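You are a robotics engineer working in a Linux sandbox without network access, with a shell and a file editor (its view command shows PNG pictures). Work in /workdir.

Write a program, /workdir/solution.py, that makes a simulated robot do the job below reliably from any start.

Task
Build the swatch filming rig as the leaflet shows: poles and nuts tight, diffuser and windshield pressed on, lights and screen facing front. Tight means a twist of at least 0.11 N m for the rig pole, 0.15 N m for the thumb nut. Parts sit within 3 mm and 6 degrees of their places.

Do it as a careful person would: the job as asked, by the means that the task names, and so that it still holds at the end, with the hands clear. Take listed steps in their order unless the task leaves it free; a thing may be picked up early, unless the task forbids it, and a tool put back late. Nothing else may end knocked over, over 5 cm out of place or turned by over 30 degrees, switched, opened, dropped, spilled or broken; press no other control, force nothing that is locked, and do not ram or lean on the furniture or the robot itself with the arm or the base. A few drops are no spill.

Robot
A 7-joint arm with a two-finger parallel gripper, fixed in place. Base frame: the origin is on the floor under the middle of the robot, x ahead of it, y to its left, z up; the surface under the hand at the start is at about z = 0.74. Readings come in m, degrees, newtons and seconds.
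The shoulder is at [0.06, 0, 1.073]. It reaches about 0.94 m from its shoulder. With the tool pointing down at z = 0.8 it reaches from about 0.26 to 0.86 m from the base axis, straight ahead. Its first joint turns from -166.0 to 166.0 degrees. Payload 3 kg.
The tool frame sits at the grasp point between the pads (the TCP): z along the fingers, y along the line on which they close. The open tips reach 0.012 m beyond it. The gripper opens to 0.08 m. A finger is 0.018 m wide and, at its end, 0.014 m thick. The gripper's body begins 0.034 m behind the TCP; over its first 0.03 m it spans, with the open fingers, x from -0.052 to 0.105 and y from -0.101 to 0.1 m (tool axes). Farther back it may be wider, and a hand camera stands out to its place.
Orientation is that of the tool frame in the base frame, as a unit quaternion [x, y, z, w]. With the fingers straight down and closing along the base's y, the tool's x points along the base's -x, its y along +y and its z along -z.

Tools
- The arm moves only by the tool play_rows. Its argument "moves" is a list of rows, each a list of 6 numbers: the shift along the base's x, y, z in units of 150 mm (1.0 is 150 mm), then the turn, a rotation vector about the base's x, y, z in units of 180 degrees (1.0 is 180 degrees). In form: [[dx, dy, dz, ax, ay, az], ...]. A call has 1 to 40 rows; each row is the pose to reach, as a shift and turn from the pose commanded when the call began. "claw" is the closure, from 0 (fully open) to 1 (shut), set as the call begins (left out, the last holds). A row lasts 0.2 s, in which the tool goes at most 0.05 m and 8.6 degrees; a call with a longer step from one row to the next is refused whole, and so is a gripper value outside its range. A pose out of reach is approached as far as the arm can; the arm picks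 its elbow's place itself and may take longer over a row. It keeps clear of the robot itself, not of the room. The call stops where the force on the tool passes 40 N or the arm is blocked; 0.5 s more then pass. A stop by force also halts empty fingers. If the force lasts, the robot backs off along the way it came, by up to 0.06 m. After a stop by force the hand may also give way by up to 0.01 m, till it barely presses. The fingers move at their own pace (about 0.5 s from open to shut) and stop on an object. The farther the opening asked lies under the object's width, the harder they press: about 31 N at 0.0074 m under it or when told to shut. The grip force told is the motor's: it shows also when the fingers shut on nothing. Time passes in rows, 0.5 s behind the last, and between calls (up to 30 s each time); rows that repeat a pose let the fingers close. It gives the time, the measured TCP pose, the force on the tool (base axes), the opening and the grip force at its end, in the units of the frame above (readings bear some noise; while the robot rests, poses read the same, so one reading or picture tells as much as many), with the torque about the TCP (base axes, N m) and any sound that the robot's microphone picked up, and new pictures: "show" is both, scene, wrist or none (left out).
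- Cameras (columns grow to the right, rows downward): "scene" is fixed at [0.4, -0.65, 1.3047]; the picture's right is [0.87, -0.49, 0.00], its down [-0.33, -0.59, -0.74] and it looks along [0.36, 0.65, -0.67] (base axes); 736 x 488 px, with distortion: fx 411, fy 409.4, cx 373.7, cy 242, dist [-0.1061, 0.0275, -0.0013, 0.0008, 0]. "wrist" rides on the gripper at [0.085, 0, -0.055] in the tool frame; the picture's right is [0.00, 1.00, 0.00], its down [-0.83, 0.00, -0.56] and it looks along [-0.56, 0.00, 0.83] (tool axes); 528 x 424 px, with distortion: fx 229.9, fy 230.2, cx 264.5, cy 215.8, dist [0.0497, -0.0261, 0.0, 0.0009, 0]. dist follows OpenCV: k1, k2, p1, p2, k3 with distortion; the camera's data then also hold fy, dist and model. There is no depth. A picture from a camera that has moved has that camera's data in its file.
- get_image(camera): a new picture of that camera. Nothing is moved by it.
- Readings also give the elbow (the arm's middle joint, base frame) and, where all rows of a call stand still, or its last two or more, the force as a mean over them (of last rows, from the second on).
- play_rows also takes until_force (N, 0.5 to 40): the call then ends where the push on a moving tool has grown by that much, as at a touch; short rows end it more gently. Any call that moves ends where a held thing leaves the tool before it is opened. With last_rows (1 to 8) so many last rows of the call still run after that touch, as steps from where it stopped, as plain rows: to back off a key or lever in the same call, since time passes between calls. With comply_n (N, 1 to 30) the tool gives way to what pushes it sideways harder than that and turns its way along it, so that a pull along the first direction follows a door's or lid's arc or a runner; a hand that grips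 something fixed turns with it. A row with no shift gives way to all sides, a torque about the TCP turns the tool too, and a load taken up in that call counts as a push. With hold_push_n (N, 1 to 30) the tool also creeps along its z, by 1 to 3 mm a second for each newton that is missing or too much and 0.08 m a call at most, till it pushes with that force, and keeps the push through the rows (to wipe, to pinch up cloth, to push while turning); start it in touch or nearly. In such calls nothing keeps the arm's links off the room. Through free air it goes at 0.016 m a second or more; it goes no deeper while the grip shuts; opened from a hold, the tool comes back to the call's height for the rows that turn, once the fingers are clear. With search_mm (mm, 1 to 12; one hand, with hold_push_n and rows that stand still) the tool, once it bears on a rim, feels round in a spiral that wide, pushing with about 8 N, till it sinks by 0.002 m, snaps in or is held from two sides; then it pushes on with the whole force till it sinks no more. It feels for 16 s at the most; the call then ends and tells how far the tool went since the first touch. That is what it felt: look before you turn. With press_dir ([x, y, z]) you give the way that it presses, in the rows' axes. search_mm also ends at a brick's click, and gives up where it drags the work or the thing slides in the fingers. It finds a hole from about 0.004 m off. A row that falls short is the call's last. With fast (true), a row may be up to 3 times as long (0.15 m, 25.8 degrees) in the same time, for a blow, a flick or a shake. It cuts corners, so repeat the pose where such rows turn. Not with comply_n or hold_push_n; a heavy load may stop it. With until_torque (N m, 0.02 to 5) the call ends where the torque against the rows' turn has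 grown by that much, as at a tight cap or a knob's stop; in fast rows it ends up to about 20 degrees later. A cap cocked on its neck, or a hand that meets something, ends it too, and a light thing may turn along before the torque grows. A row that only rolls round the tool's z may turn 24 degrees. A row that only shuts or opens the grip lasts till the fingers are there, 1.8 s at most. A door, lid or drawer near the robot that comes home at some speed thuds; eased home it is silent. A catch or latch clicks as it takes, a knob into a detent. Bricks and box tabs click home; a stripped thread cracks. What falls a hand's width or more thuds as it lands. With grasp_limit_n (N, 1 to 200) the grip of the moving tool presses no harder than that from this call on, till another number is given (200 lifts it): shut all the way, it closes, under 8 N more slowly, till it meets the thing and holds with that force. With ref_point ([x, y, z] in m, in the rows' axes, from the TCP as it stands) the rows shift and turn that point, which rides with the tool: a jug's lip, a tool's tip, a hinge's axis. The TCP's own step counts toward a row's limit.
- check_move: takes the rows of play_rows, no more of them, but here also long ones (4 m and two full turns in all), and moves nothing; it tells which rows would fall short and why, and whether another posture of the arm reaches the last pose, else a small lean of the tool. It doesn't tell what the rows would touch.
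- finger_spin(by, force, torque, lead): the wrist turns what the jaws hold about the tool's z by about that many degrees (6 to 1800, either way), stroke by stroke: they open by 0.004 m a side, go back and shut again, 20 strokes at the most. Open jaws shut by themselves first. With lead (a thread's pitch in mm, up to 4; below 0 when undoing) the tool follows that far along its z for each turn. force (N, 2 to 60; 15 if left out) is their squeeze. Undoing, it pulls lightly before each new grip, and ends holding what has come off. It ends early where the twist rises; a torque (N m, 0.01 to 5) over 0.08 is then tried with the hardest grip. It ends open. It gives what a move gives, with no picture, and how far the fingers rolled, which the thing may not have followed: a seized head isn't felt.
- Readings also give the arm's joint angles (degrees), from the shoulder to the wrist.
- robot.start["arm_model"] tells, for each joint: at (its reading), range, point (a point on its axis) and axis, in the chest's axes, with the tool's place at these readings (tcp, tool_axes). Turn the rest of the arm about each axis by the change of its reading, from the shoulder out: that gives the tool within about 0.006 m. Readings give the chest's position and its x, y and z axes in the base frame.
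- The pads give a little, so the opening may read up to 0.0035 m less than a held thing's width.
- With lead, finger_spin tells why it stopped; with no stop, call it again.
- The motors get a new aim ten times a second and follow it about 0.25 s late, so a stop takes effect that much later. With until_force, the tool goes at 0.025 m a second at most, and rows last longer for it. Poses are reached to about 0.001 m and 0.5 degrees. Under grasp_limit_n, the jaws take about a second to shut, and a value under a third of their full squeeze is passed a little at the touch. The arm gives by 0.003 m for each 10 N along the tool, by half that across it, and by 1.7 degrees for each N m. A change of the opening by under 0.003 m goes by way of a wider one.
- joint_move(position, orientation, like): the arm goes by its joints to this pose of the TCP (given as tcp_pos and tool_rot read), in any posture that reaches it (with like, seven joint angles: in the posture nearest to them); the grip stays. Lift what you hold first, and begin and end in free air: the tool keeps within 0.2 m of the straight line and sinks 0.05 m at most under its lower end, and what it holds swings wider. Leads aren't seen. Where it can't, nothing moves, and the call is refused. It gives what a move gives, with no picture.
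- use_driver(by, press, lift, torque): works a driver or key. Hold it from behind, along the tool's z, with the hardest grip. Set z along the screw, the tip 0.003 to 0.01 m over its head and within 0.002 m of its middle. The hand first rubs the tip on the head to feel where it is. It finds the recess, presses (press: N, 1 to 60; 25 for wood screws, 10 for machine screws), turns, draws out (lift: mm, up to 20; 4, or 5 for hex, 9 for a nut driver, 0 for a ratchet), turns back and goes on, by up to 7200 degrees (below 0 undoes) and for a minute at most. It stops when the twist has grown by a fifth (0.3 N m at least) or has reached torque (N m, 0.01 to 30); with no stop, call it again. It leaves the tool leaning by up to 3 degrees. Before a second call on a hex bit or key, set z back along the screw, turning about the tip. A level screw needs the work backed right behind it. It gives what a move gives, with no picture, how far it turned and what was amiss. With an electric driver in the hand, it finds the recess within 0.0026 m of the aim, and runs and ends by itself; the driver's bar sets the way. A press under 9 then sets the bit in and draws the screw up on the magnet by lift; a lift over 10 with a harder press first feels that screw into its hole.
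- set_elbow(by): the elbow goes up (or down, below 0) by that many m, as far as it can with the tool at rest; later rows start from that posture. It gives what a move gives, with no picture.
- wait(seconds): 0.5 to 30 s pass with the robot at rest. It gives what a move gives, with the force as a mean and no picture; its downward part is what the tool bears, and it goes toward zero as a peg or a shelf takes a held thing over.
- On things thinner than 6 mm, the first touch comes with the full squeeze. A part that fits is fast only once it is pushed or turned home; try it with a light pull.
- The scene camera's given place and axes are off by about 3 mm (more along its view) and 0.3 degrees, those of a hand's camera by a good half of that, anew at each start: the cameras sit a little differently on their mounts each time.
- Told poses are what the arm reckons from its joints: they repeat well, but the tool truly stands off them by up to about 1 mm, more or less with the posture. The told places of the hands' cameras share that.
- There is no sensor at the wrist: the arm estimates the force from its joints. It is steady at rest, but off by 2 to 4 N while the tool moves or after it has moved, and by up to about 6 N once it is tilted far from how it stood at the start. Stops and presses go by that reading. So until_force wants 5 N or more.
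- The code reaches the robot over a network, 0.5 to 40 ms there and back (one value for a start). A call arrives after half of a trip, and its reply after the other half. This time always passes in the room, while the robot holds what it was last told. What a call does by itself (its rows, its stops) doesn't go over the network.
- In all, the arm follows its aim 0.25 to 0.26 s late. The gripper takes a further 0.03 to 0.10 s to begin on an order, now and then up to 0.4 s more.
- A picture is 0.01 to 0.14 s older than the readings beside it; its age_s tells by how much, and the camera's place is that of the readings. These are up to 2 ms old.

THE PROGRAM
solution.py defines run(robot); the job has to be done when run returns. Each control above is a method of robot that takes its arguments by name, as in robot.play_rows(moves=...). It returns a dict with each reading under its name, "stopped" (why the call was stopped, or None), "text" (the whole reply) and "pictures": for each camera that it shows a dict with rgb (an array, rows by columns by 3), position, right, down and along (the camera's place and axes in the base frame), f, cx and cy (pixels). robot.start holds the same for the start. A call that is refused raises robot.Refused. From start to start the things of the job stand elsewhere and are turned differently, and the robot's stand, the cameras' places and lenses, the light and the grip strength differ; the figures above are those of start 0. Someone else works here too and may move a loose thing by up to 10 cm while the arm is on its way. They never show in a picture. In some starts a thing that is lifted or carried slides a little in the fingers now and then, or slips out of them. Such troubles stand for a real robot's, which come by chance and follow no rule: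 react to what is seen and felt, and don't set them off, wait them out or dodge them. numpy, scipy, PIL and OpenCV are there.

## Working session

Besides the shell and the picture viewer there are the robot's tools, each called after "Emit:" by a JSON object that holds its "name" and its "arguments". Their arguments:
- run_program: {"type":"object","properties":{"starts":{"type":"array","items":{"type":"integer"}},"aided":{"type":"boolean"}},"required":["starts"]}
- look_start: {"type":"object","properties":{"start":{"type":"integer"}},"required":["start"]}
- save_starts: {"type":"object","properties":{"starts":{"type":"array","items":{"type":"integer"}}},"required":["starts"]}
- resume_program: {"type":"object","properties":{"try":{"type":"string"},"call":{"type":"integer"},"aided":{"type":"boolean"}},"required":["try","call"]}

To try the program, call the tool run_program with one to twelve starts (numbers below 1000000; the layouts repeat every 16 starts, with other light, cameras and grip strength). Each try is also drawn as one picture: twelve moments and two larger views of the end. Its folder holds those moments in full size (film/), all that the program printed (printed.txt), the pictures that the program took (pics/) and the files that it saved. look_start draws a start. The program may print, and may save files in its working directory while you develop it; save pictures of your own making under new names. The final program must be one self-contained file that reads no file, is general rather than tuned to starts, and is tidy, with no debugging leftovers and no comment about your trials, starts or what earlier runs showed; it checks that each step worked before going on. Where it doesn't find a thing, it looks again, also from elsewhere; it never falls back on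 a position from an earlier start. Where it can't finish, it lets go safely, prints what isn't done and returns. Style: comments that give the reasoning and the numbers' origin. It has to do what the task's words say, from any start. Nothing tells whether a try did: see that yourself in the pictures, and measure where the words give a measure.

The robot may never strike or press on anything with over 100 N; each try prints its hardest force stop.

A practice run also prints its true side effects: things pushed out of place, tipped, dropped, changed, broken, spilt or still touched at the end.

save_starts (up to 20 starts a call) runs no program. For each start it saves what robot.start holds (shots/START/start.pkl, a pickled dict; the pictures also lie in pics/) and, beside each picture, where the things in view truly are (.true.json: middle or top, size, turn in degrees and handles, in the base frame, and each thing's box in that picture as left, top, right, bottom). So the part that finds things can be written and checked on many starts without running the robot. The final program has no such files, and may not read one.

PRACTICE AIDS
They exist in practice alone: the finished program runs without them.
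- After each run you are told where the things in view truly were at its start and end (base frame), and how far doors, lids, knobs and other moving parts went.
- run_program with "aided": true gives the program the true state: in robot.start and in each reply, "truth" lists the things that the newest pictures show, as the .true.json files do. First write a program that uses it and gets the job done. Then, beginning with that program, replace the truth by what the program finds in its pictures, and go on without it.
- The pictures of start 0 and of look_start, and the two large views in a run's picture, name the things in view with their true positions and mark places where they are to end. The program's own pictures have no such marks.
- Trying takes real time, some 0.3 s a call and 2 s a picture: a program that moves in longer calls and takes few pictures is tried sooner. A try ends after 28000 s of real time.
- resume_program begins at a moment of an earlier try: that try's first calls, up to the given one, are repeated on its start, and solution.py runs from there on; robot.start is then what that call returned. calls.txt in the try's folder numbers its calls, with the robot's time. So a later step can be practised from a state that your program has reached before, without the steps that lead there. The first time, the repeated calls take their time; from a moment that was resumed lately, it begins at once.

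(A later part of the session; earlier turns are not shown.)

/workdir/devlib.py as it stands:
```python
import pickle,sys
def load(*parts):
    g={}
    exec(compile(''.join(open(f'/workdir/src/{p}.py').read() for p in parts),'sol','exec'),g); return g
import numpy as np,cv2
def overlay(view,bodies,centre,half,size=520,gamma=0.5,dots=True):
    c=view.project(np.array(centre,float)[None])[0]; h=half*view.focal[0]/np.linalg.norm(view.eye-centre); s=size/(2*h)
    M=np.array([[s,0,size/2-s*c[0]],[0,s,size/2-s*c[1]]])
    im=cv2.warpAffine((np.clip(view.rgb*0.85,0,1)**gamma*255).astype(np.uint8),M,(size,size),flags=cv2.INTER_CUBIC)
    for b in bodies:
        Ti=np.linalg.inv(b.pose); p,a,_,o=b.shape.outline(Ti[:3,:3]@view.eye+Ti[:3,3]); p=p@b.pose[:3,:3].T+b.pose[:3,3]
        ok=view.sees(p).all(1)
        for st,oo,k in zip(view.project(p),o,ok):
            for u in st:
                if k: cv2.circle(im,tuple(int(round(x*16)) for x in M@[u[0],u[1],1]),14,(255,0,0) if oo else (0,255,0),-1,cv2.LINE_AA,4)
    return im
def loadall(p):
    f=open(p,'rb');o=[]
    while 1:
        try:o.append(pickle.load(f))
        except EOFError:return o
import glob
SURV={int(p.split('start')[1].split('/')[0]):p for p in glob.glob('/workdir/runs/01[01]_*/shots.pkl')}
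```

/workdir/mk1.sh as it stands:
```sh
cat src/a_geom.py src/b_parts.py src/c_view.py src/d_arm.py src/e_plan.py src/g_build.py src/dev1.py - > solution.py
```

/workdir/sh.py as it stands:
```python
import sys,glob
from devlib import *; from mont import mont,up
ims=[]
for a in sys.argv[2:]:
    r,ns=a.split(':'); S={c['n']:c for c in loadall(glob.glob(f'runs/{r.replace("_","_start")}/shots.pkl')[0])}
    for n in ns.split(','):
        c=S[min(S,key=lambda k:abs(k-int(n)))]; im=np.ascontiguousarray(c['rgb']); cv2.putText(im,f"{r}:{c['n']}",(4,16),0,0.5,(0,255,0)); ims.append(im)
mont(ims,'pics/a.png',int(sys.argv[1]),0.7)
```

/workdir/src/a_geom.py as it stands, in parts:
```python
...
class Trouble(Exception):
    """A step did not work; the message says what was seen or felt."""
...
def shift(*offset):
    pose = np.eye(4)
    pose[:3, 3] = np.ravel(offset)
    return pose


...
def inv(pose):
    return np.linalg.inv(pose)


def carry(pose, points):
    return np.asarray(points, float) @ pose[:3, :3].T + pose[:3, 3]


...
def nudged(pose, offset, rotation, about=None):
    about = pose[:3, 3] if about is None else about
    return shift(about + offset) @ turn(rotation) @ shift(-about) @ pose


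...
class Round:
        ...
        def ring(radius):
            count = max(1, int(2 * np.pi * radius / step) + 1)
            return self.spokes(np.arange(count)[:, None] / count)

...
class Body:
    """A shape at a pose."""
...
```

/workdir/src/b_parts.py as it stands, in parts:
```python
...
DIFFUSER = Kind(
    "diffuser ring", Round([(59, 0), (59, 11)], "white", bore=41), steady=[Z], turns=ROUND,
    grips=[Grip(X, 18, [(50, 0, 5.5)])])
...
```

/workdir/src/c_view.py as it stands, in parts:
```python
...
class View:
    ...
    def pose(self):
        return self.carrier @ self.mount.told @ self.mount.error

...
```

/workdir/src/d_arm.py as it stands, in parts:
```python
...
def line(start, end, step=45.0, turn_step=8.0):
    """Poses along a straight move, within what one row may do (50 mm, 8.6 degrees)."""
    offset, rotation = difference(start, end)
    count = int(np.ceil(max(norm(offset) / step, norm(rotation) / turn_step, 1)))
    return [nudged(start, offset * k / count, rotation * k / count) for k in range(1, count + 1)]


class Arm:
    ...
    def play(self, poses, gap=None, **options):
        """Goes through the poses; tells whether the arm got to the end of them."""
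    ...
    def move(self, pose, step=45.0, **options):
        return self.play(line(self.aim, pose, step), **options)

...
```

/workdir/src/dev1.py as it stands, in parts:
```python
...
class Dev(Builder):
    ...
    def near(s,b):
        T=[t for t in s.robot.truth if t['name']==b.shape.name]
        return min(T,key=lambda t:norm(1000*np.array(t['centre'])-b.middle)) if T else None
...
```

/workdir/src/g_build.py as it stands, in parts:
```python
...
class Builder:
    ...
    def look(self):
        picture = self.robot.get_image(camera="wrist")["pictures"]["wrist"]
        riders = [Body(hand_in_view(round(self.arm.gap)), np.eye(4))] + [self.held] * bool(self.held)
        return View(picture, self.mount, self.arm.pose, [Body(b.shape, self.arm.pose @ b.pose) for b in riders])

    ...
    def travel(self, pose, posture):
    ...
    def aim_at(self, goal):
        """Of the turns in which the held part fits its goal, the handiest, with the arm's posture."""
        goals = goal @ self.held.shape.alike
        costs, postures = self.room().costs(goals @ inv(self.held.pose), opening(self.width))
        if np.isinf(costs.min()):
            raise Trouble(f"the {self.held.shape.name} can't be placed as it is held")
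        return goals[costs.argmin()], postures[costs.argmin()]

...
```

Emit:
{"name": "run_program", "arguments": {"starts": [1,2,4,13], "aided": true}}

```text
start 1: the program ran to its end; ended at 49 s after 36 calls; force stops 0; side effects: rig battery is still touched; picture: runs/015_start1/film.png
truly, at the start (base frame, m): rig foot middle [0.599, -0.084, 0.756], turned -89.0 degrees; cross bar middle [0.731, -0.121, 0.748], turned -86.0 degrees; ring light middle [0.665, 0.115, 0.749], turned -90.0 degrees; microphone middle [0.533, -0.49, 0.774], turned -82.0 degrees; fill light middle [0.634, -0.303, 0.781], turned -90.0 degrees; colour filter middle [0.73, -0.291, 0.769], turned -88.0 degrees; shutter remote middle [0.784, -0.25, 0.765], turned 83.0 degrees; battery pack middle [0.722, -0.557, 0.757], turned -176.0 degrees; phone middle [0.749, -0.398, 0.819], turned -89.0 degrees; rig pole middle [0.434, 0.168, 0.789], turned -68.0 degrees; rig pole middle [0.524, 0.274, 0.789], turned -66.0 degrees; thumb nut middle [0.439, -0.257, 0.747], turned -107.0 degrees; thumb nut middle [0.534, -0.243, 0.747], turned -77.0 degrees; diffuser ring middle [0.728, 0.281, 0.745], turned 23.0 degrees; foam windshield middle [0.671, -0.377, 0.757], turned -133.0 degrees
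truly, at the end (base frame, m): rig foot middle [0.599, -0.084, 0.756], turned -89.0 degrees; cross bar middle [0.731, -0.121, 0.748], turned -86.0 degrees; ring light middle [0.665, 0.115, 0.749], turned -90.0 degrees; microphone middle [0.533, -0.49, 0.774], turned -82.0 degrees; fill light middle [0.634, -0.303, 0.781], turned -90.0 degrees; colour filter middle [0.73, -0.291, 0.769], turned -88.0 degrees; shutter remote middle [0.784, -0.25, 0.765], turned 83.0 degrees; battery pack middle [0.676, -0.519, 0.992], turned -176.0 degrees; phone middle [0.749, -0.398, 0.819], turned -89.0 degrees; rig pole middle [0.434, 0.168, 0.789], turned -68.0 degrees; rig pole middle [0.524, 0.274, 0.789], turned -66.0 degrees; thumb nut middle [0.439, -0.257, 0.747], turned -107.0 degrees; thumb nut middle [0.534, -0.243, 0.747], turned -77.0 degrees; diffuser ring middle [0.728, 0.281, 0.745], turned 23.0 degrees; foam windshield middle [0.671, -0.377, 0.757], turned -133.0 degrees; remote rest middle [0.638, -0.485, 0.748], turned -90.0 degrees

start 2: the program ran to its end; ended at 1126 s after 471 calls; force stops 0; side effects: rig phone is still touched; picture: runs/015_start2/film.png
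truly, at the start (base frame, m): rig foot middle [0.503, 0.347, 0.756], turned 49.0 degrees; cross bar middle [0.65, 0.531, 0.748], turned 113.0 degrees; ring light middle [0.456, 0.649, 0.749], turned -48.0 degrees; microphone middle [0.367, 0.424, 0.774], turned 117.0 degrees; fill light middle [0.695, 0.301, 0.781], turned -46.0 degrees; colour filter middle [0.8, 0.399, 0.769], turned -16.0 degrees; shutter remote middle [0.672, 0.09, 0.765], turned -7.0 degrees; battery pack middle [0.816, 0.096, 0.757], turned -94.0 degrees; phone middle [0.898, 0.339, 0.819], turned -77.0 degrees; rig pole middle [0.332, 0.473, 0.789], turned -6.0 degrees; rig pole middle [0.242, 0.617, 0.789], turned -24.0 degrees; thumb nut middle [0.577, 0.25, 0.747], turned -70.0 degrees; thumb nut middle [0.524, 0.215, 0.747], turned -33.0 degrees; diffuser ring middle [0.381, 0.805, 0.745], turned -110.0 degrees; foam windshield middle [0.643, 0.211, 0.757], turned -18.0 degrees; parts block middle [0.677, 0.322, 0.749], turned -46.0 degrees
truly, at the end (base frame, m): rig foot middle [0.502, 0.348, 0.756], turned 49.0 degrees; cross bar middle [0.479, 0.368, 0.847], turned 48.0 degrees; ring light middle [0.47, 0.376, 0.948], turned 48.0 degrees; microphone middle [0.438, 0.323, 0.877], turned -132.0 degrees; fill light middle [0.52, 0.412, 0.878], turned 49.0 degrees; shutter remote middle [0.578, 0.388, 0.773], turned 49.0 degrees; battery pack middle [0.486, 0.361, 0.769], turned -131.0 degrees; phone middle [0.897, 0.337, 0.934], turned -77.0 degrees; rig pole middle [0.417, 0.296, 0.814], turned 139.0 degrees; rig pole middle [0.542, 0.439, 0.814], turned -86.0 degrees; thumb nut middle [0.417, 0.296, 0.863], turned 126.0 degrees; diffuser ring middle [0.477, 0.361, 0.958],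 turned -139.0 degrees; foam windshield middle [0.438, 0.323, 0.905], turned -116.0 degrees; phone rest middle [0.898, 0.339, 0.753], turned -77.0 degrees; filter holder middle [0.8, 0.399, 0.749], turned -16.0 degrees; remote rest middle [0.865, 0.179, 0.748], turned -45.0 degrees

start 4: the program ran to its end; ended at 1024 s after 442 calls; force stops 0; side effects: rig diffuser is still touched; picture: runs/015_start4/film.png
truly, at the start (base frame, m): rig foot middle [0.47, 0.153, 0.756], turned -19.0 degrees; cross bar middle [0.543, 0.43, 0.748], turned -154.0 degrees; ring light middle [0.455, 0.565, 0.749], turned -37.0 degrees; microphone middle [0.77, 0.351, 0.774], turned 130.0 degrees; fill light middle [0.702, 0.274, 0.781], turned -62.0 degrees; colour filter middle [0.716, 0.417, 0.769], turned -50.0 degrees; shutter remote middle [0.6, 0.344, 0.765], turned -56.0 degrees; battery pack middle [0.696, 0.044, 0.757], turned -75.0 degrees; phone middle [0.898, 0.299, 0.819], turned -67.0 degrees; rig pole middle [0.282, 0.427, 0.789], turned -30.0 degrees; rig pole middle [0.303, 0.694, 0.789], turned -76.0 degrees; thumb nut middle [0.592, 0.293, 0.747], turned -68.0 degrees; thumb nut middle [0.607, 0.233, 0.747], turned 92.0 degrees; diffuser ring middle [0.205, 0.558, 0.745], turned -162.0 degrees; foam windshield middle [0.702, 0.135, 0.757], turned 107.0 degrees
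truly, at the end (base frame, m): rig foot middle [0.467, 0.153, 0.756], turned -18.0 degrees; cross bar middle [0.476, 0.181, 0.847], turned 162.0 degrees; ring light middle [0.258, 0.366, 0.749], turned -169.0 degrees; microphone middle [0.418, 0.2, 0.877], turned 71.0 degrees; fill light middle [0.533, 0.162, 0.878], turned -17.0 degrees; colour filter middle [0.531, 0.153, 0.901], turned 163.0 degrees; shutter remote middle [0.6, 0.344, 0.765], turned -56.0 degrees; battery pack middle [0.474, 0.172, 0.769], turned 161.0 degrees; phone middle [0.898, 0.299, 0.819], turned -67.0 degrees; rig pole middle [0.386, 0.211, 0.814], turned 176.0 degrees; rig pole middle [0.566, 0.152, 0.814], turned -1.0 degrees; thumb nut middle [0.386, 0.211, 0.863], turned -3.0 degrees; thumb nut middle [0.566, 0.152, 0.863], turned 77.0 degrees; diffuser ring middle [0.616, 0.328, 0.798], turned 41.0 degrees; foam windshield middle [0.418, 0.2, 0.905], turned -93.0 degrees; parts block middle [0.69, 0.299, 0.749], turned -62.0 degrees

start 13: the program ran to its end; ended at 1029 s after 440 calls; force stops 0; side effects: rig diffuser is still touched; picture: runs/015_start13/film.png
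truly, at the start (base frame, m): rig foot middle [0.543, -0.21, 0.756], turned 156.0 degrees; cross bar middle [0.717, -0.23, 0.748], turned -90.0 degrees; ring light middle [0.665, 0.015, 0.749], turned -90.0 degrees; microphone middle [0.373, -0.268, 0.774], turned -168.0 degrees; fill light middle [0.646, -0.437, 0.781], turned -85.0 degrees; colour filter middle [0.716, -0.39, 0.769], turned -91.0 degrees; shutter remote middle [0.766, -0.269, 0.765], turned -12.0 degrees; battery pack middle [0.555, -0.556, 0.757], turned 43.0 degrees; phone middle [0.728, -0.494, 0.819], turned -75.0 degrees; rig pole middle [0.604, 0.103, 0.789], turned -76.0 degrees; rig pole middle [0.531, 0.174, 0.789], turned -120.0 degrees; thumb nut middle [0.478, -0.385, 0.747], turned -67.0 degrees; thumb nut middle [0.573, -0.38, 0.747], turned -99.0 degrees; diffuser ring middle [0.396, 0.034, 0.745], turned 13.0 degrees; foam windshield middle [0.558, -0.488, 0.757], turned -118.0 degrees
truly, at the end (base frame, m): rig foot middle [0.543, -0.21, 0.756], turned 156.0 degrees; cross bar middle [0.531, -0.237, 0.847], turned 155.0 degrees; ring light middle [0.529, -0.242, 0.948], turned 155.0 degrees; microphone middle [0.586, -0.263, 0.877], turned -115.0 degrees; fill light middle [0.478, -0.212, 0.878], turned 156.0 degrees; colour filter middle [0.481, -0.203, 0.901], turned 156.0 degrees; shutter remote middle [0.766, -0.269, 0.765], turned -12.0 degrees; battery pack middle [0.534, -0.228, 0.769], turned -25.0 degrees; phone middle [0.728, -0.494, 0.819], turned -75.0 degrees; rig pole middle [0.617, -0.276, 0.814], turned -142.0 degrees; rig pole middle [0.444, -0.198, 0.814], turned 111.0 degrees; thumb nut middle [0.617, -0.276, 0.863], turned -41.0 degrees; thumb nut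 middle [0.444, -0.198, 0.863], turned -58.0 degrees; diffuser ring middle [0.759, -0.285, 0.798], turned 180.0 degrees; foam windshield middle [0.586, -0.263, 0.905], turned -175.0 degrees; filter holder middle [0.716, -0.39, 0.749], turned -91.0 degrees
```

```bash
cd /workdir; cat > lg.sh <<'E'
# usage: lg.sh run_start from to [grep]
sed -n "/$2/,/$3/p" runs/$(echo $1 | sed 's/_/_start/')/printed.txt | grep -v '^  File\|^    [a-z~^ ]\|^ *$' | grep -E "${4:-.}" | sed 's/  */ /g; s/ sd .*//; s/t: [0-9.]* | p: [^|]*| //; s/F: [^|]*| mean force/mF/; s/stopped in row/row/; s/FORCE ro/FORCE/; s/array//; s/\(gap [0-9]*\..\)[0-9]*/\1/' | cut -c1-${5:-170}
E
sh lg.sh 015_2 "STEP ring" "XXX" "STEP|pick|travel|down|home|set|left|TROUBLE|held|heard|'RING_LIGHT'\] 1|'DIFFUSER'\] 1"; sh lg.sh 015_2 "STEP left pole" "STEP right" "^   spin|^    \["
```

```text
STEP ring light 354 957.5 16:47:55
 pick ring light 354 cost 4.0 tilt 15 w 22 [ 0. -77.22 22.9 ] [ 58. 68. 0. 54. 4. 73. -165.] False 16:47:56
 travel 2 legs [473.06 659.81 806.3 ] [58.2 63.1 -0.6 58.4 0.8 58.5 97.4]
 fit ['RING_LIGHT'] 1 [ 0.86 -0.02 -0.28 -0. 0. -0.25]
 travel 1 legs [435.79 630.18 836.52] [ 58.7 62.1 -1.1 53.3 5.1 79.2 -165.4]
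 look 368 held true-est (tool axes) [-0.34 -0.57 -2.02] tilt 0 est 0 gap 21.6
 fit ['RING_LIGHT'] 1 [ 0.02 0.07 -0.49 0.08 -0.82 -0.19]
 travel 3 legs [489.26 358.1 970.19] [ 18.7 30.9 1.8 104. 58.7 97.5 39.6]
 look 373 held true-est (tool axes) [ 0.16 -0.34 -1.56] tilt 90 est 90 gap 21.6
 look 375 held true-est (tool axes) [-0.18 0.15 -1.77] tilt 90 est 90 gap 21.6
 fit ['RING_LIGHT'] 1 [-0.4 0.09 0.02 0.06 -0.5 -0.17]
 fit ['RING_LIGHT'] 1 [-0.34 0. -0.14 0.04 -0.62 -0.07]
 down 377 part-goal [-0. 0.01 0.28] [-0.06 0.18 -0.23] F: [-4.8, -0.9, 2.3] | gap: 0.0216 | row 16: FORCE r
 look 378 held true-est (tool axes) [-0.03 0.42 -1.44] tilt 90 est 90 gap 21.6
 down true-goal [ 1.17 -0.68 0.61] 48.0 90 ('foot', ([ 0.37, 0.53, -0.33]), 49.0, 0)
 home 379 part-goal [ 0.1 -0.09 0.18] [-0.06 0.18 -0.23] F: [-3.8, -3.2, 2.9] | gap: 0.0216 | row 5: FORCE
 look 380 held true-est (tool axes) [ 0.11 0.43 -1.33] tilt 90 est 90 gap 21.6
 home true-goal [ 1.17 -0.68 0.61] 48.0 90 ('foot', ([ 0.37, 0.53, -0.33]), 49.0, 0)
 left true-goal [ 1.17 -0.68 0.61] 48.0 90 ('foot', ([ 0.37, 0.53, -0.33]), 49.0, 0)
 travel 3 legs [ 499.38 351.59 1066.52] [ 36.3 -6.6 2.3 136. 4.1 25.5 40.2]
STEP diffuser 389 1009.3 16:48:35
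 pick diffuser ring 389 cost 4.2 tilt 22 w 18 [36.17 34.54 16.77] [ 68. 75. -1. 49. -21. 41. 58.] False 16:48:38
 travel 2 legs [389.24 777.9 849.83] [ 64.6 60.8 3.5 64.5 -3.7 29.7 -96.6]
 fit ['DIFFUSER'] 1 [-0.73 -1.3 0.03 -0. -0. 0. ]
 travel 1 legs [391.69 753.87 829.39] [ 68.9 62.2 -1.1 61.6 -21.7 41.6 58. ]
 look 403 held true-est (tool axes) [-1.13 0.19 0.52] tilt 0 est 0 gap 17.9
 fit ['DIFFUSER'] 1 [-0.59 0.02 -0.51 0.17 -0.05 -0.06]
 travel 3 legs [503.94 280.85 978.37] [ 13.8 23.2 -0.8 111.6 54.5 94. 22.2]
 look 408 held true-est (tool axes) [-1.49 -0.46 1.33] tilt 90 est 90 gap 17.9
 look 410 held true-est (tool axes) [-1.91 -0.4 1.62] tilt 90 est 90 gap 17.9
 fit ['DIFFUSER'] 1 [-1. -0.13 -0.45 0.09 0.28 -0.03]
 fit ['DIFFUSER'] 1 [-0.92 -0.11 -0.34 0.03 0.38 -0.01]
 down 412 part-goal [-4.58 3.61 -0.13] [-0.06 -0.15 -0.1 ] F: [-2.1, -3.3, -0.1] | gap: 0.0179
 look 413 held true-est (tool axes) [-1.32 -1.25 1.16] tilt 90 est 90 gap 17.9
 down true-goal [-5.52 3.39 -2.05] -132.0 90 ('foot', ([-0.41, 1.02, -0.46]), 49.0, 0)
 left true-goal [-11.52 2.39 -32.05] -137.0 82 ('foot', ([-0.41, 1.02, -0.46]), 49.0, 0)
 travel 3 legs [ 523.67 398.91 1096.8 ] [ 34.7 10.2 6.4 101.6 -1. 68.4 -113.5]
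STEP shutter remote 422 1053.0 16:49:11
 pick shutter remote 422 cost 4.7 tilt 52 w 30 [ 0. -5.38 37.83] [ -6. 43. 3. 106. 70. 55. 38.] False 16:49:12
 travel 2 legs [662.77 125.32 828.29] [ 12. 31.7 -0.3 112.5 0.5 35.8 -13.6]
 travel 1 legs [669.96 64.62 843.12] [ -8.1 34.4 3.1 110.5 66.7 57.1 42.9]
 look 436 held true-est (tool axes) [ 0.28 0.45 -0.19] tilt 0 est 0 gap 29.4
 travel 1 legs [581.1 384.68 846.8 ] [21.7 48.3 3.1 84.2 44.7 79.4 43.7]
 look 439 held true-est (tool axes) [ 0.83 -0.09 0.51] tilt 0 est 0 gap 29.4
 look 441 held true-est (tool axes) [ 0.69 0.28 -0.48] tilt 0 est 0 gap 29.4
 down 443 part-goal [-0.27 -0.18 -2.52] [-0.02 -0.07 0.23] F: [-2.4, -1.0, 1.5] | gap: 0.0294 | row 19: FORCE r
 look 444 held true-est (tool axes) [0.58 0.38 0.03] tilt 0 est 0 gap 29.4
 down true-goal [-0.33 0.36 -2.08] 49.0 0 ('foot', ([-0.98, 0.64, -0.58]), 49.0, 0)
 home 445 part-goal [-0.07 -0.18 -2.52] [-0.02 -0.07 0.23] F: [-1.9, -0.3, 0.8] | gap: 0.0294 | row 3: FORCE
 look 446 held true-est (tool axes) [0.67 0.25 0.15] tilt 0 est 0 gap 29.4
 home true-goal [-0.33 0.36 -2.08] 49.0 0 ('foot', ([-0.98, 0.64, -0.58]), 49.0, 0)
 left true-goal [-0.33 0.36 -2.08] 49.0 0 ('foot', ([-0.98, 0.64, -0.58]), 49.0, 0)
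 travel 3 legs [639.5 453.43 845.68] [ 35.7 54.4 1.3 66.8 6.1 66.6 -141.4]
STEP phone 455 1101.8 16:49:55
 pick phone 455 cost 2.0 tilt 60 w 74 [ 0. -5.6 126.5] [ 28. 75. -22. 51. -42. -4. -116.] False 16:49:56
 travel 1 legs [838.7 367.14 966.36] [26.7 55.2 -2.2 57. 0.5 42.6 90.5]
 travel 1 legs [871.99 330.31 934.96] [ 30.6 61.7 -23.4 65.6 -50.8 -9.1 -110.1]
 look 468 held true-est (tool axes) [ 0.08 -0.79 -0.7 ] tilt 0 est 0 gap 73.8
 spin 72 part-goal [ 0.53 -0.01 3.68] [-0.06 -0.1 20.15] mF: [-1.05, 0.18, -0.88] | gap: 0.0343 | fingers rolled: 100.0 | strokes: 2
 [ 35.2 12.4 4.1 144.3 -2.2 23.3 62.3] 0.1
 spin 73 part-goal [ 0.25 -0.32 3.58] [ -0.13 -0.18 -19.93] mF: [0.28, -2.02, -0.63] | gap: 0.0335 | fingers rolled: 100.0 | strokes: 2
 [ 41.4 12.4 -1.6 144.3 0.5 23.3 100.5] 0.0
 spin 74 part-goal [ 0.54 -0.42 3.68] [-0.23 -0.16 0.86] mF: [-0.53, -1.1, -0.69] | gap: 0.0343 | fingers rolled: 40.0 | strokes: 1
 [ 37.9 12.4 1.6 144.4 -1.5 23.3 81.2] 0.1
 spin 75 part-goal [0.25 0.33 1.68] [ -0.04 -0.67 100.83] mF: [0.53, 0.03, 0.44] | gap: 0.0343 | fingers rolled: 860.0 | strokes: 7 | stopped: the twist at the wrist rose
 [ 18.7 13.4 19.2 144.5 -11.2 22.8 -12. ] 0.0
```

```bash
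cd /workdir && sh lg.sh 015_1 "STEP" XXX "pick|travel|TROUBLE|!|Error|Refus" 300; for k in 4 13; do echo == $k; sh lg.sh 015_$k "STEP ring" "XXX" "STEP|pick|down|home|set|left|TROUBLE|held|heard|Error"; done
```

```text
 pick battery pack 16 cost 3.6 tilt 38 w 23 [ 1.83 -0. 33.38] [-51. 84. 20. 37. 17. 39. 112.] False 16:36:16
 travel 3 legs [ 687.13 -549.65 831.13] [-39.6 59.3 -2.8 73.5 -15.3 15.6 59.8]
 travel 3 legs [ 705.42 -559.17 842.9 ] [-54.2 67. 18.5 57.3 21.3 34.6 112.2]
Refused: it found no way there; nothing moved
== 4
STEP ring light 366 916.1 16:48:00
 pick ring light 366 cost 4.2 tilt 15 w 22 [ 0. -77.22 22.9 ] [ 55. 51. 0. 85. 1. 59. -178.] False 16:48:01
 look 379 held true-est (tool axes) [-0.05 0.08 -1.92] tilt 0 est 0 gap 21.8
 look 384 held true-est (tool axes) [-1.4 -0.42 -0.57] tilt 90 est 90 gap 21.8
 look 386 held true-est (tool axes) [-0.3 -0.48 -0.42] tilt 90 est 90 gap 21.8
 down 388 part-goal [ 0.57 -0.42 0.14] [ 0.41 -0.14 0.07] F: [2.1, 1.3, -5.2] | gap: 0.0218 | row 18: FORCE r
 look 389 held true-est (tool axes) [-0.13 -0.5 -0.71] tilt 90 est 90 gap 21.8
 down true-goal [-0.02 -0.65 0.13] -18.0 90 ('foot', ([ 1.26, 0.26, -0.85]), -18.0, 0)
 home 390 part-goal [-0.23 -0.21 0.18] [ 0.26 -0.05 0.13] F: [1.6, 1.1, -5.2] | gap: 0.0218 | row 6: FORCE
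 look 391 held true-est (tool axes) [-0.15 0.35 -0.52] tilt 90 est 90 gap 21.8
 home true-goal [-0.02 -0.65 0.13] -18.0 90 ('foot', ([ 1.26, 0.26, -0.85]), -18.0, 0)
 left true-goal [-0.02 -1.65 0.13] -18.0 90 ('foot', ([ 1.26, 0.26, -0.85]), -18.0, 0)
STEP diffuser 400 960.6 16:48:37
 pick diffuser ring 400 cost 4.6 tilt 15 w 18 [-13.69 48.1 16.9 ] [ 69. 36. 1. 116. 13. 40. -154.] False 16:48:38
 look 415 held true-est (tool axes) [-1. 0.83 0.2 ] tilt 0 est 0 gap 17.0
 look 420 held true-est (tool axes) [-1.67 0.77 0.25] tilt 90 est 90 gap 17.0
 look 422 held true-est (tool axes) [-1.06 1.21 0.49] tilt 90 est 90 gap 17.0
 down 424 part-goal [1.36 5.5 0.93] [-0.01 0.17 0.14] F: [1.6, 0.2, -4.5] | gap: 0.017
 look 425 held true-est (tool axes) [-1. 0.63 0.73] tilt 89 est 90 gap 17.0
 down true-goal [ 2.1 5.72 -0.22] 164.0 89 ('foot', ([ 1.66, 0.65, -0.68]), -18.0, 0)
 left true-goal [ 2.1 -57.28 34.78] -115.0 84 ('foot', ([ 1.66, 0.65, -0.68]), -18.0, 0)
 ! 431 joint_move F: [2.1, 0.9, -6.2] | gap: 0.0303 | heard: thud
STEP shutter remote 434 1006.3 16:49:17
 pick shutter remote 434 cost 5.1 tilt 0 w 30 [-0. 0. 39.] [ 33. 41. -0. 105. -0. 34. -1.] [400. 440. 740.] 16:49:22
TROUBLE the arm fell short (None)
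== 13
STEP ring light 363 915.8 16:47:33
 pick ring light 363 cost 4.6 tilt 15 w 22 [ 0. -77.22 22.9 ] [ 1. 39. 0. 109. 1. 47. -179.] False 16:47:35
 look 377 held true-est (tool axes) [-2.04 -0.58 -1.61] tilt 0 est 0 gap 21.5
 look 382 held true-est (tool axes) [-0.75 1.05 -1.02] tilt 90 est 90 gap 21.5
 look 384 held true-est (tool axes) [-1.25 0.01 -0.9 ] tilt 90 est 90 gap 21.5
 down 386 part-goal [-0.12 0.52 0.78] [-0.08 -0.09 0.06] F: [-0.3, 1.9, 1.6] | gap: 0.0215 | row 16: FORCE r
 look 387 held true-est (tool axes) [-0.65 1.12 -1.04] tilt 90 est 90 gap 21.5
 down true-goal [-0.59 2. 0.41] 155.0 90 ('foot', ([ 0.12, 0.48, -0.59]), 156.0, 0)
 home 388 part-goal [0.07 0.8 0.71] [-0.13 -0.01 0.02] F: [0.2, 1.4, 1.8] | gap: 0.0215 | row 5: FORCE
 look 389 held true-est (tool axes) [-0.61 0.24 -1.2 ] tilt 90 est 90 gap 21.5
 home true-goal [0.41 2. 0.41] 155.0 90 ('foot', ([ 0.12, 0.48, -0.59]), 156.0, 0)
 left true-goal [0.41 2. 0.41] 155.0 90 ('foot', ([ 0.12, 0.48, -0.59]), 156.0, 0)
STEP diffuser 398 956.6 16:48:10
 pick diffuser ring 398 cost 3.9 tilt 15 w 18 [-24.33 -43.69 16.9 ] [ -3. 17. 0. 158. 11. 21. -176.] False 16:48:12
 look 412 held true-est (tool axes) [-1. 1.01 0.78] tilt 0 est 0 gap 16.9
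 look 416 held true-est (tool axes) [-0.59 1.65 0.77] tilt 90 est 90 gap 16.9
 look 418 held true-est (tool axes) [-0.69 1.65 0.77] tilt 90 est 90 gap 16.9
 down 420 part-goal [-1.91 -5.54 0.71] [-0.32 -0.03 0.11] F: [-1.4, 3.4, 1.7] | gap: 0.0169
 look 421 held true-est (tool axes) [-1.22 1.62 0.96] tilt 90 est 90 gap 16.9
 down true-goal [-3.93 -5.3 -0.27] -25.0 90 ('foot', ([-0.2 , -0.63, -0.73]), 156.0, 0)
 left true-goal [13.07 42.7 40.73] -22.0 94 ('foot', ([-0.2 , -0.63, -0.73]), 156.0, 0)
STEP shutter remote 430 996.1 16:48:46
 pick shutter remote 430 cost 8.0 tilt 0 w 10 [ 0. 0. 43.] [-21. 60. -0. 68. -0. 52. -9.] [620. 20. 740.] 16:49:03
TROUBLE the arm fell short (None)
```

```bash
cd /workdir && python3 sh.py 3 015_2:403,410,413,416,421 015_13:397
```

```text
(no output)
```

View /workdir/pics/a.png

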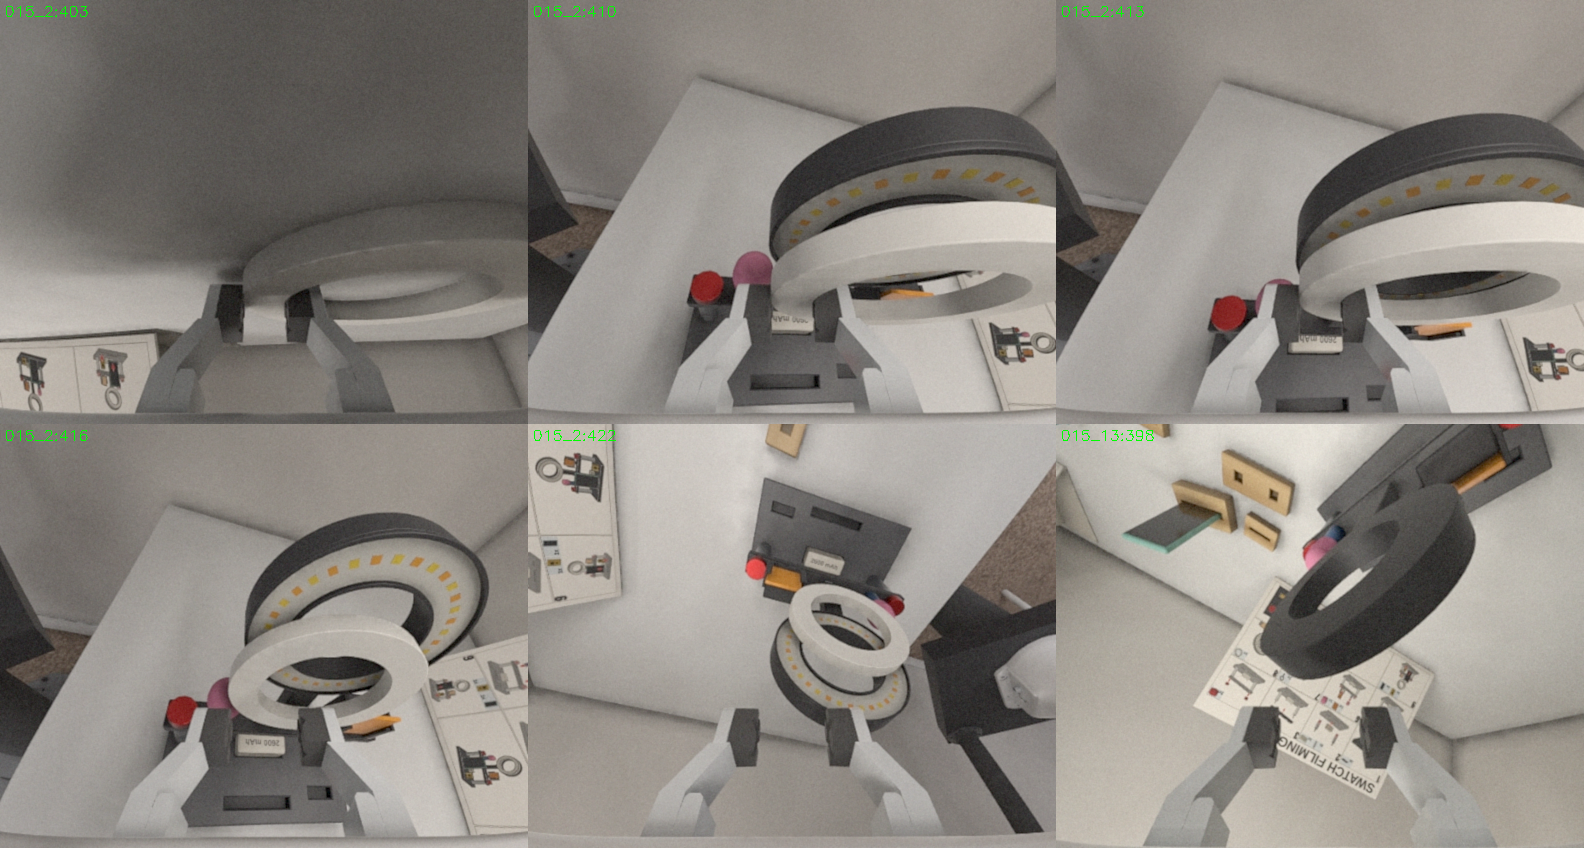

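```bash
cd /workdir && ls runs/015_start13/state*; sed -n 396,400p runs/015_start13/calls.txt; sh mk1.sh <<'E'
RESUME='/workdir/runs/015_start13/state398.pkl'
_ins=Builder.insert
def insert(s,step):
    if step.kind is not DIFFUSER: return _ins(s,step)
    a=s.arm; goal,q=s.aim_at(s.foot.pose@step.seat); out=goal[:3,2]; ring=s.rig['ring light']
    peg=carry(ring.pose,(0,-147,9)); ax=ring.pose[:3,0]
    def tool(h): return nudged(shift(max(h,0)*out)@goal,min(h+8,0)*out,ax*np.degrees(np.clip(h,-8,0)/147),peg)@inv(s.held.pose)
    s.travel(tool(45),q); s.move(tool(10))
    def tell(h):
        s.look(); o=[]
        for b in(ring,Body(DIFFUSER,goal),s.foot):
            t=s.near(b); o+=[(1000*np.array(t['centre'])-b.middle)@s.foot.pose[:3,:3],t['tilt']]
        print('h',h,*o,a.force@s.foot.pose[:3,:3],'heard' in a.text)
    for h in (4,1,-2,-5,-8,-10,-12,-14,-16,-18,-20,-23,-26,-30):
        a.play(line(a.aim,tool(h),0.8)+[tool(h)]*2); tell(h)
        if 'heard' in a.text: break
    for h in(-10,-4,0,2): a.play(line(a.aim,tool(h),1)+[tool(h)]*2); tell(h)
    raise Trouble('end')
Builder.insert=insert
E
```

```text
runs/015_start13/state114.pkl
runs/015_start13/state149.pkl
runs/015_start13/state16.pkl
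runs/015_start13/state182.pkl
runs/015_start13/state217.pkl
runs/015_start13/state249.pkl
runs/015_start13/state284.pkl
runs/015_start13/state330.pkl
runs/015_start13/state363.pkl
runs/015_start13/state398.pkl
runs/015_start13/state430.pkl
runs/015_start13/state49.pkl
runs/015_start13/state83.pkl
396 955.7 s joint_move
397 956.6 s joint_move
398 956.6 s get_image
399 959.2 s get_image
400 961.4 s joint_move
```

Emit:
{"name": "resume_program", "arguments": {"try": "015_start13", "call": 398, "aided": true}}

```text
start 13: the program ran to its end; ended at 1016 s after 54 calls; force stops 0; side effects: rig diffuser is still touched; picture: runs/016_start13/film.png
truly, at the start (base frame, m): rig foot middle [0.543, -0.21, 0.756], turned 156.0 degrees; cross bar middle [0.717, -0.23, 0.748], turned -90.0 degrees; ring light middle [0.665, 0.015, 0.749], turned -90.0 degrees; microphone middle [0.373, -0.268, 0.774], turned -168.0 degrees; fill light middle [0.646, -0.437, 0.781], turned -85.0 degrees; colour filter middle [0.716, -0.39, 0.769], turned -91.0 degrees; shutter remote middle [0.766, -0.269, 0.765], turned -12.0 degrees; battery pack middle [0.555, -0.556, 0.757], turned 43.0 degrees; phone middle [0.728, -0.494, 0.819], turned -75.0 degrees; rig pole middle [0.604, 0.103, 0.789], turned -76.0 degrees; rig pole middle [0.531, 0.174, 0.789], turned -120.0 degrees; thumb nut middle [0.478, -0.385, 0.747], turned -67.0 degrees; thumb nut middle [0.573, -0.38, 0.747], turned -99.0 degrees; diffuser ring middle [0.396, 0.034, 0.745], turned 13.0 degrees; foam windshield middle [0.558, -0.488, 0.757], turned -118.0 degrees
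truly, at the end (base frame, m): rig foot middle [0.543, -0.21, 0.756], turned 156.0 degrees; cross bar middle [0.531, -0.237, 0.847], turned 155.0 degrees; ring light middle [0.53, -0.236, 0.948], turned 156.0 degrees; microphone middle [0.586, -0.263, 0.877], turned -115.0 degrees; fill light middle [0.478, -0.212, 0.878], turned 156.0 degrees; colour filter middle [0.481, -0.203, 0.901], turned 156.0 degrees; shutter remote middle [0.766, -0.269, 0.765], turned -12.0 degrees; battery pack middle [0.534, -0.228, 0.769], turned -25.0 degrees; phone middle [0.728, -0.494, 0.819], turned -75.0 degrees; rig pole middle [0.617, -0.276, 0.814], turned -142.0 degrees; rig pole middle [0.444, -0.198, 0.814], turned 111.0 degrees; thumb nut middle [0.617, -0.276, 0.863], turned -41.0 degrees; thumb nut middle [0.444, -0.198, 0.863], turned -58.0 degrees; diffuser ring middle [0.536, -0.221, 0.99], turned -26.0 degrees; foam windshield middle [0.586, -0.263, 0.905], turned -175.0 degrees; parts block middle [0.644, -0.409, 0.749], turned -85.0 degrees
```

```bash
cd /workdir; ls runs | tail -1; sh lg.sh 016_13 STEP XXX "^h|!|Error|TROUBLE"
```

```text
016_start13
h 4 [-0.03 -1.33 0.13] 90 [ 2.22 -3.76 -0.37] 90 [-0.48 0.16 -0.86] 0 [ 0.74 -1.08 1.08] False
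h 1 [ 0.88 -0.92 0.13] 90 [ 0.57 -0.11 -0.37] 90 [-0.48 0.16 -0.86] 0 [ 1.7 -1.56 0.76] False
h -2 [1.88 1.72 0.13] 88 [ 2.08 3.86 -0.37] 89 [-0.48 0.16 -0.86] 0 [ 1.94 -1.13 1.14] False
h -5 [2.38 3.05 0.13] 88 [1.26 5.68 0.63] 88 [-0.48 0.16 -0.86] 0 [ 2.53 -1.87 0.46] False
h -8 [2.47 5.28 0.13] 86 [1.85 9.24 0.63] 87 [-0.48 0.16 -0.86] 0 [ 2.09 -2. 1.31] False
h -10 [1.65 7.1 0.13] 85 [ 1.02 11.06 0.63] 87 [-0.48 0.16 -0.86] 0 [ 2.78 -2.76 1.61] False
h -12 [1.74 9.34 0.13] 84 [ 1.11 13.3 0.63] 87 [-0.48 0.16 -0.86] 0 [ 2.1 -2.65 1.35] False
h -14 [ 2.74 11.98 0.13] 82 [ 1.2 15.53 0.63] 87 [-0.48 0.16 -0.86] 0 [ 1.99 -2.91 1.74] False
h -16 [ 2.83 14.22 0.13] 81 [ 1.71 16.85 0.63] 87 [-0.48 0.16 -0.86] 0 [ 1.95 -3.22 1.05] False
h -18 [ 2.42 15.13 0.13] 80 [ 1.29 17.76 0.63] 87 [-0.48 0.16 -0.86] 0 [ 2.51 -3.87 -0.02] False
h -20 [ 2.51 17.36 0.13] 79 [ 1.38 20. 0.63] 87 [-0.48 0.16 -0.86] 0 [ 3.19 -3.98 0.08] False
h -23 [ 2.19 20.51 0.13] 77 [ 1.06 23.14 0.63] 87 [-0.48 0.16 -0.86] 0 [ 3.43 -3.62 2.25] False
h -26 [ 2.28 22.74 -0.87] 76 [ 2.07 25.79 0.63] 86 [-0.48 0.16 -0.86] 0 [ 1.92 -3.39 2.58] False
h -30 [ 1.96 25.89 -0.87] 74 [ 1.74 28.94 0.63] 85 [-0.48 0.16 -0.86] 0 [ 1.85 -3.97 3.89] False
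h -10 [2.06 6.19 0.13] 86 [ 1.44 10.15 0.63] 85 [-0.48 0.16 -0.86] 0 [ 2.83 0.02 -1.68] False
h -4 [1.47 2.63 0.13] 88 [0.75 4.36 0.63] 86 [-0.48 0.16 -0.86] 0 [ 2.94 -0.74 0.96] False
h 0 [ 1.79 -0.51 0.13] 90 [ 1.49 0.3 -0.37] 88 [-0.48 0.16 -0.86] 0 [ 2.28 -0.58 1.9 ] False
h 2 [ 1.79 -0.51 0.13] 90 [ 1.4 -1.93 -0.37] 88 [-0.48 0.16 -0.86] 0 [2.9 0.59 1.02] False
TROUBLE end
```

```bash
cd /workdir && sh mk1.sh <<'E'
RESUME='/workdir/runs/015_start13/state398.pkl'
_ins=Builder.insert
def insert(s,step):
    if step.kind is not DIFFUSER: return _ins(s,step)
    a=s.arm; goal,q=s.aim_at(s.foot.pose@shift(-1.3,0,0)@step.seat); out=goal[:3,2]; ring=s.rig['ring light']
    peg=carry(ring.pose,(0,-141,9)); ax=ring.pose[:3,0]; print('hh',s.held.pose)
    def tool(h): return nudged(shift(max(h,-0.7)*out)@goal,0*out,ax*np.degrees(min(h,0)/141),peg)@inv(s.held.pose)
    s.travel(tool(45),q); s.move(tool(10))
    def tell(h):
        s.look(); o=[]
        for b in(ring,Body(DIFFUSER,s.foot.pose@step.seat),s.foot):
            t=s.near(b); o+=[(1000*np.array(t['centre'])-b.middle)@s.foot.pose[:3,:3],t['tilt']]
        print('h',h,*o,a.force@s.foot.pose[:3,:3],'heard' in a.text)
    for h in (4,1,-2,-5,-10,-15,-20,-25,-30,-35,-40,-45,-50):
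        a.play(line(a.aim,tool(h),0.8)+[tool(h)]*2); tell(h)
        if 'heard' in a.text: break
    for h in(h*.7,h*.4,-4,0,5): a.play(line(a.aim,tool(h),1.5)+[tool(h)]*2); tell(h)
    raise Trouble('end')
Builder.insert=insert
E
```

```text
(no output)
```

Emit:
{"name": "resume_program", "arguments": {"try": "015_start13", "call": 398, "aided": true}}

```text
start 13: the program ran to its end; ended at 1011 s after 46 calls; force stops 0; side effects: rig diffuser is still touched; picture: runs/017_start13/film.png
truly, at the start (base frame, m): rig foot middle [0.543, -0.21, 0.756], turned 156.0 degrees; cross bar middle [0.717, -0.23, 0.748], turned -90.0 degrees; ring light middle [0.665, 0.015, 0.749], turned -90.0 degrees; microphone middle [0.373, -0.268, 0.774], turned -168.0 degrees; fill light middle [0.646, -0.437, 0.781], turned -85.0 degrees; colour filter middle [0.716, -0.39, 0.769], turned -91.0 degrees; shutter remote middle [0.766, -0.269, 0.765], turned -12.0 degrees; battery pack middle [0.555, -0.556, 0.757], turned 43.0 degrees; phone middle [0.728, -0.494, 0.819], turned -75.0 degrees; rig pole middle [0.604, 0.103, 0.789], turned -76.0 degrees; rig pole middle [0.531, 0.174, 0.789], turned -120.0 degrees; thumb nut middle [0.478, -0.385, 0.747], turned -67.0 degrees; thumb nut middle [0.573, -0.38, 0.747], turned -99.0 degrees; diffuser ring middle [0.396, 0.034, 0.745], turned 13.0 degrees; foam windshield middle [0.558, -0.488, 0.757], turned -118.0 degrees
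truly, at the end (base frame, m): rig foot middle [0.543, -0.21, 0.756], turned 156.0 degrees; cross bar middle [0.531, -0.237, 0.847], turned 155.0 degrees; ring light middle [0.532, -0.233, 0.948], turned 156.0 degrees; microphone middle [0.586, -0.262, 0.877], turned -115.0 degrees; fill light middle [0.478, -0.211, 0.878], turned 156.0 degrees; colour filter middle [0.481, -0.203, 0.901], turned 156.0 degrees; shutter remote middle [0.766, -0.269, 0.765], turned -12.0 degrees; battery pack middle [0.534, -0.228, 0.769], turned -25.0 degrees; phone middle [0.728, -0.494, 0.819], turned -75.0 degrees; rig pole middle [0.617, -0.276, 0.814], turned -142.0 degrees; rig pole middle [0.444, -0.198, 0.814], turned 111.0 degrees; thumb nut middle [0.617, -0.276, 0.863], turned -41.0 degrees; thumb nut middle [0.444, -0.198, 0.863], turned -58.0 degrees; diffuser ring middle [0.537, -0.22, 0.99], turned -23.0 degrees; foam windshield middle [0.586, -0.262, 0.905], turned -175.0 degrees; parts block middle [0.644, -0.409, 0.749], turned -85.0 degrees
```

```bash
cd /workdir; ls runs | tail -1; sh lg.sh 017_13 STEP XXX "^h|^ \[|!|Error|TROUBLE"; sh lg.sh 015_13 "STEP wind" "STEP ring" "down|home|!"; grep -h heard runs/015*/printed.txt | cut -c1-200
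```

```text
017_start13
hh [[ 0.84 -0.48 -0.26 3.87]
 [ -0.5 -0.87 -0. -50. ]
 [ -0.22 0.13 -0.97 16.94]
 [ 0. 0. 0. 1. ]]
h 4 [-0.03 -1.33 0.13] 90 [ 0.87 -3.26 -0.36] 90 [-0.48 0.16 -0.86] 0 [ 1.03 -2.14 0.59] False
h 1 [ 0.88 -0.92 0.13] 90 [ 0.96 -1.02 -0.36] 90 [-0.48 0.16 -0.86] 0 [ 1.35 -2.38 1.19] False
h -2 [0.97 1.31 0.13] 89 [ 0.23 3.04 -0.36] 89 [-0.48 0.16 -0.86] 0 [ 2.42 -1.92 2.08] False
h -5 [1.06 3.55 0.13] 87 [-0.1 6.18 -0.36] 88 [-0.48 0.16 -0.86] 0 [ 3.21 -2.17 0.66] False
h -10 [0.74 6.69 0.13] 86 [ 1. 11.06 0.64] 86 [-0.48 0.16 -0.86] 0 [ 2.63 -2.27 1.83] False
h -15 [ 1.33 10.25 0.13] 83 [-0.15 16.03 0.64] 84 [-0.48 0.16 -0.86] 0 [ 2.02 -2.51 2.31] False
h -20 [ 1.92 13.81 0.13] 81 [ 0.53 21.82 0.64] 82 [-0.48 0.16 -0.86] 0 [ 2.8 -2.83 2.35] False
h -25 [ 1.6 16.95 0.13] 79 [ 1.13 25.38 0.64] 80 [-0.48 0.16 -0.86] 0 [ 2.48 -2.46 2.59] False
 ! 433 play_rows mF: [-3.76, 3.03, 4.25] | gap: 0.0172 | heard: snap
h -30 [ 0.78 18.78 0.13] 78 [-0.02 30.35 0.64] 78 [-0.48 0.16 -0.86] 0 [ 4.67 -1.22 4.25] True
h -21.0 [ 1.01 13.4 0.13] 81 [ 0.12 22.73 1.64] 81 [-0.48 0.16 -0.86] 0 [3.66 0.9 5.01] False
h -12.0 [1.24 8.02 0.13] 85 [ 0.68 14.21 1.64] 85 [-0.48 0.16 -0.86] 0 [1.35 0.34 2.94] False
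h -4 [0.97 1.31 0.13] 88 [0.32 5.27 0.64] 88 [-0.48 0.16 -0.86] 0 [ 0.77 0.88 -0.36] False
h 0 [ 1.29 -1.83 0.13] 90 [ 0.14 0.8 -0.36] 90 [-0.48 0.16 -0.86] 0 [ 1.27 0.81 -1.42] False
h 5 [ 1.2 -4.07 0.13] 91 [ 0.87 -3.26 -0.36] 91 [-0.48 0.16 -0.86] 0 [ 1.35 1.7 -2.63] False
TROUBLE end
 ! 353 play_rows F: [-2.8, 1.4, 0.6] | gap: 0.026 | heard: snap | row 26: FORCE r
 down 353 part-goal [-0.57 0.78 -0.32] [ 0.11 0.05 -0.02] F: [-2.8, 1.4, 0.6] | gap: 0.026 | heard: snap | row 26: FORCE r
 down true-goal [0.74 1.4 0.31] -175.0 1 ('foot', ([ 0.05, 0.78, -0.64]), 156.0, 0)
 ! 355 play_rows F: [-3.0, 1.3, 1.1] | gap: 0.026 | row 5: FORCE
 home 355 part-goal [-0.56 0.54 -0.32] [-0.01 0.04 -0.02] F: [-3.0, 1.3, 1.1] | gap: 0.026 | row 5: FORCE
 home true-goal [0.74 1.4 0.31] -175.0 1 ('foot', ([ 0.05, 0.78, -0.64]), 156.0, 0)
   ! 353 play_rows t: 906.8 | p: [0.5863, -0.2626, 0.9069] | F: [-2.8, 1.4, 0.6] | gap: 0.026 | heard: snap | stopped in row 26: FORCE r
   down 353 part-goal [-0.57  0.78 -0.32] [ 0.11  0.05 -0.02] t: 906.8 | p: [0.5863, -0.2626, 0.9069] | F: [-2.8, 1.4, 0.6] | gap: 0.026 | heard: snap | stopped in row 26: FORCE r
   ! 344 play_rows t: 949.4 | p: [0.4384, 0.3222, 0.907] | F: [-0.3, -0.4, 1.6] | gap: 0.0268 | heard: snap | stopped in row 26: FORCE r
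   down 344 part-goal [ 0.21  0.23 -0.39] [-0.22 -0.14  0.05] t: 949.4 | p: [0.4384, 0.3222, 0.907] | F: [-0.3, -0.4, 1.6] | gap: 0.0268 | heard: snap | stopped in row 26: FORCE r
   ! 356 play_rows t: 907.2 | p: [0.4182, 0.2005, 0.9097] | F: [-0.9, 0.3, 0.0] | gap: 0.0269 | heard: snap | stopped in row 26: FORCE r
   down 356 part-goal [-0.12 -0.47 -0.32] [-0.11  0.2   0.14] t: 907.2 | p: [0.4182, 0.2005, 0.9097] | F: [-0.9, 0.3, 0.0] | gap: 0.0269 | heard: snap | stopped in row 26: FORCE r
   ! 431 joint_move t: 1002.6 | p: [0.5074, 0.1224, 1.1287] | F: [2.1, 0.9, -6.2] | gap: 0.0303 | heard: thud
```

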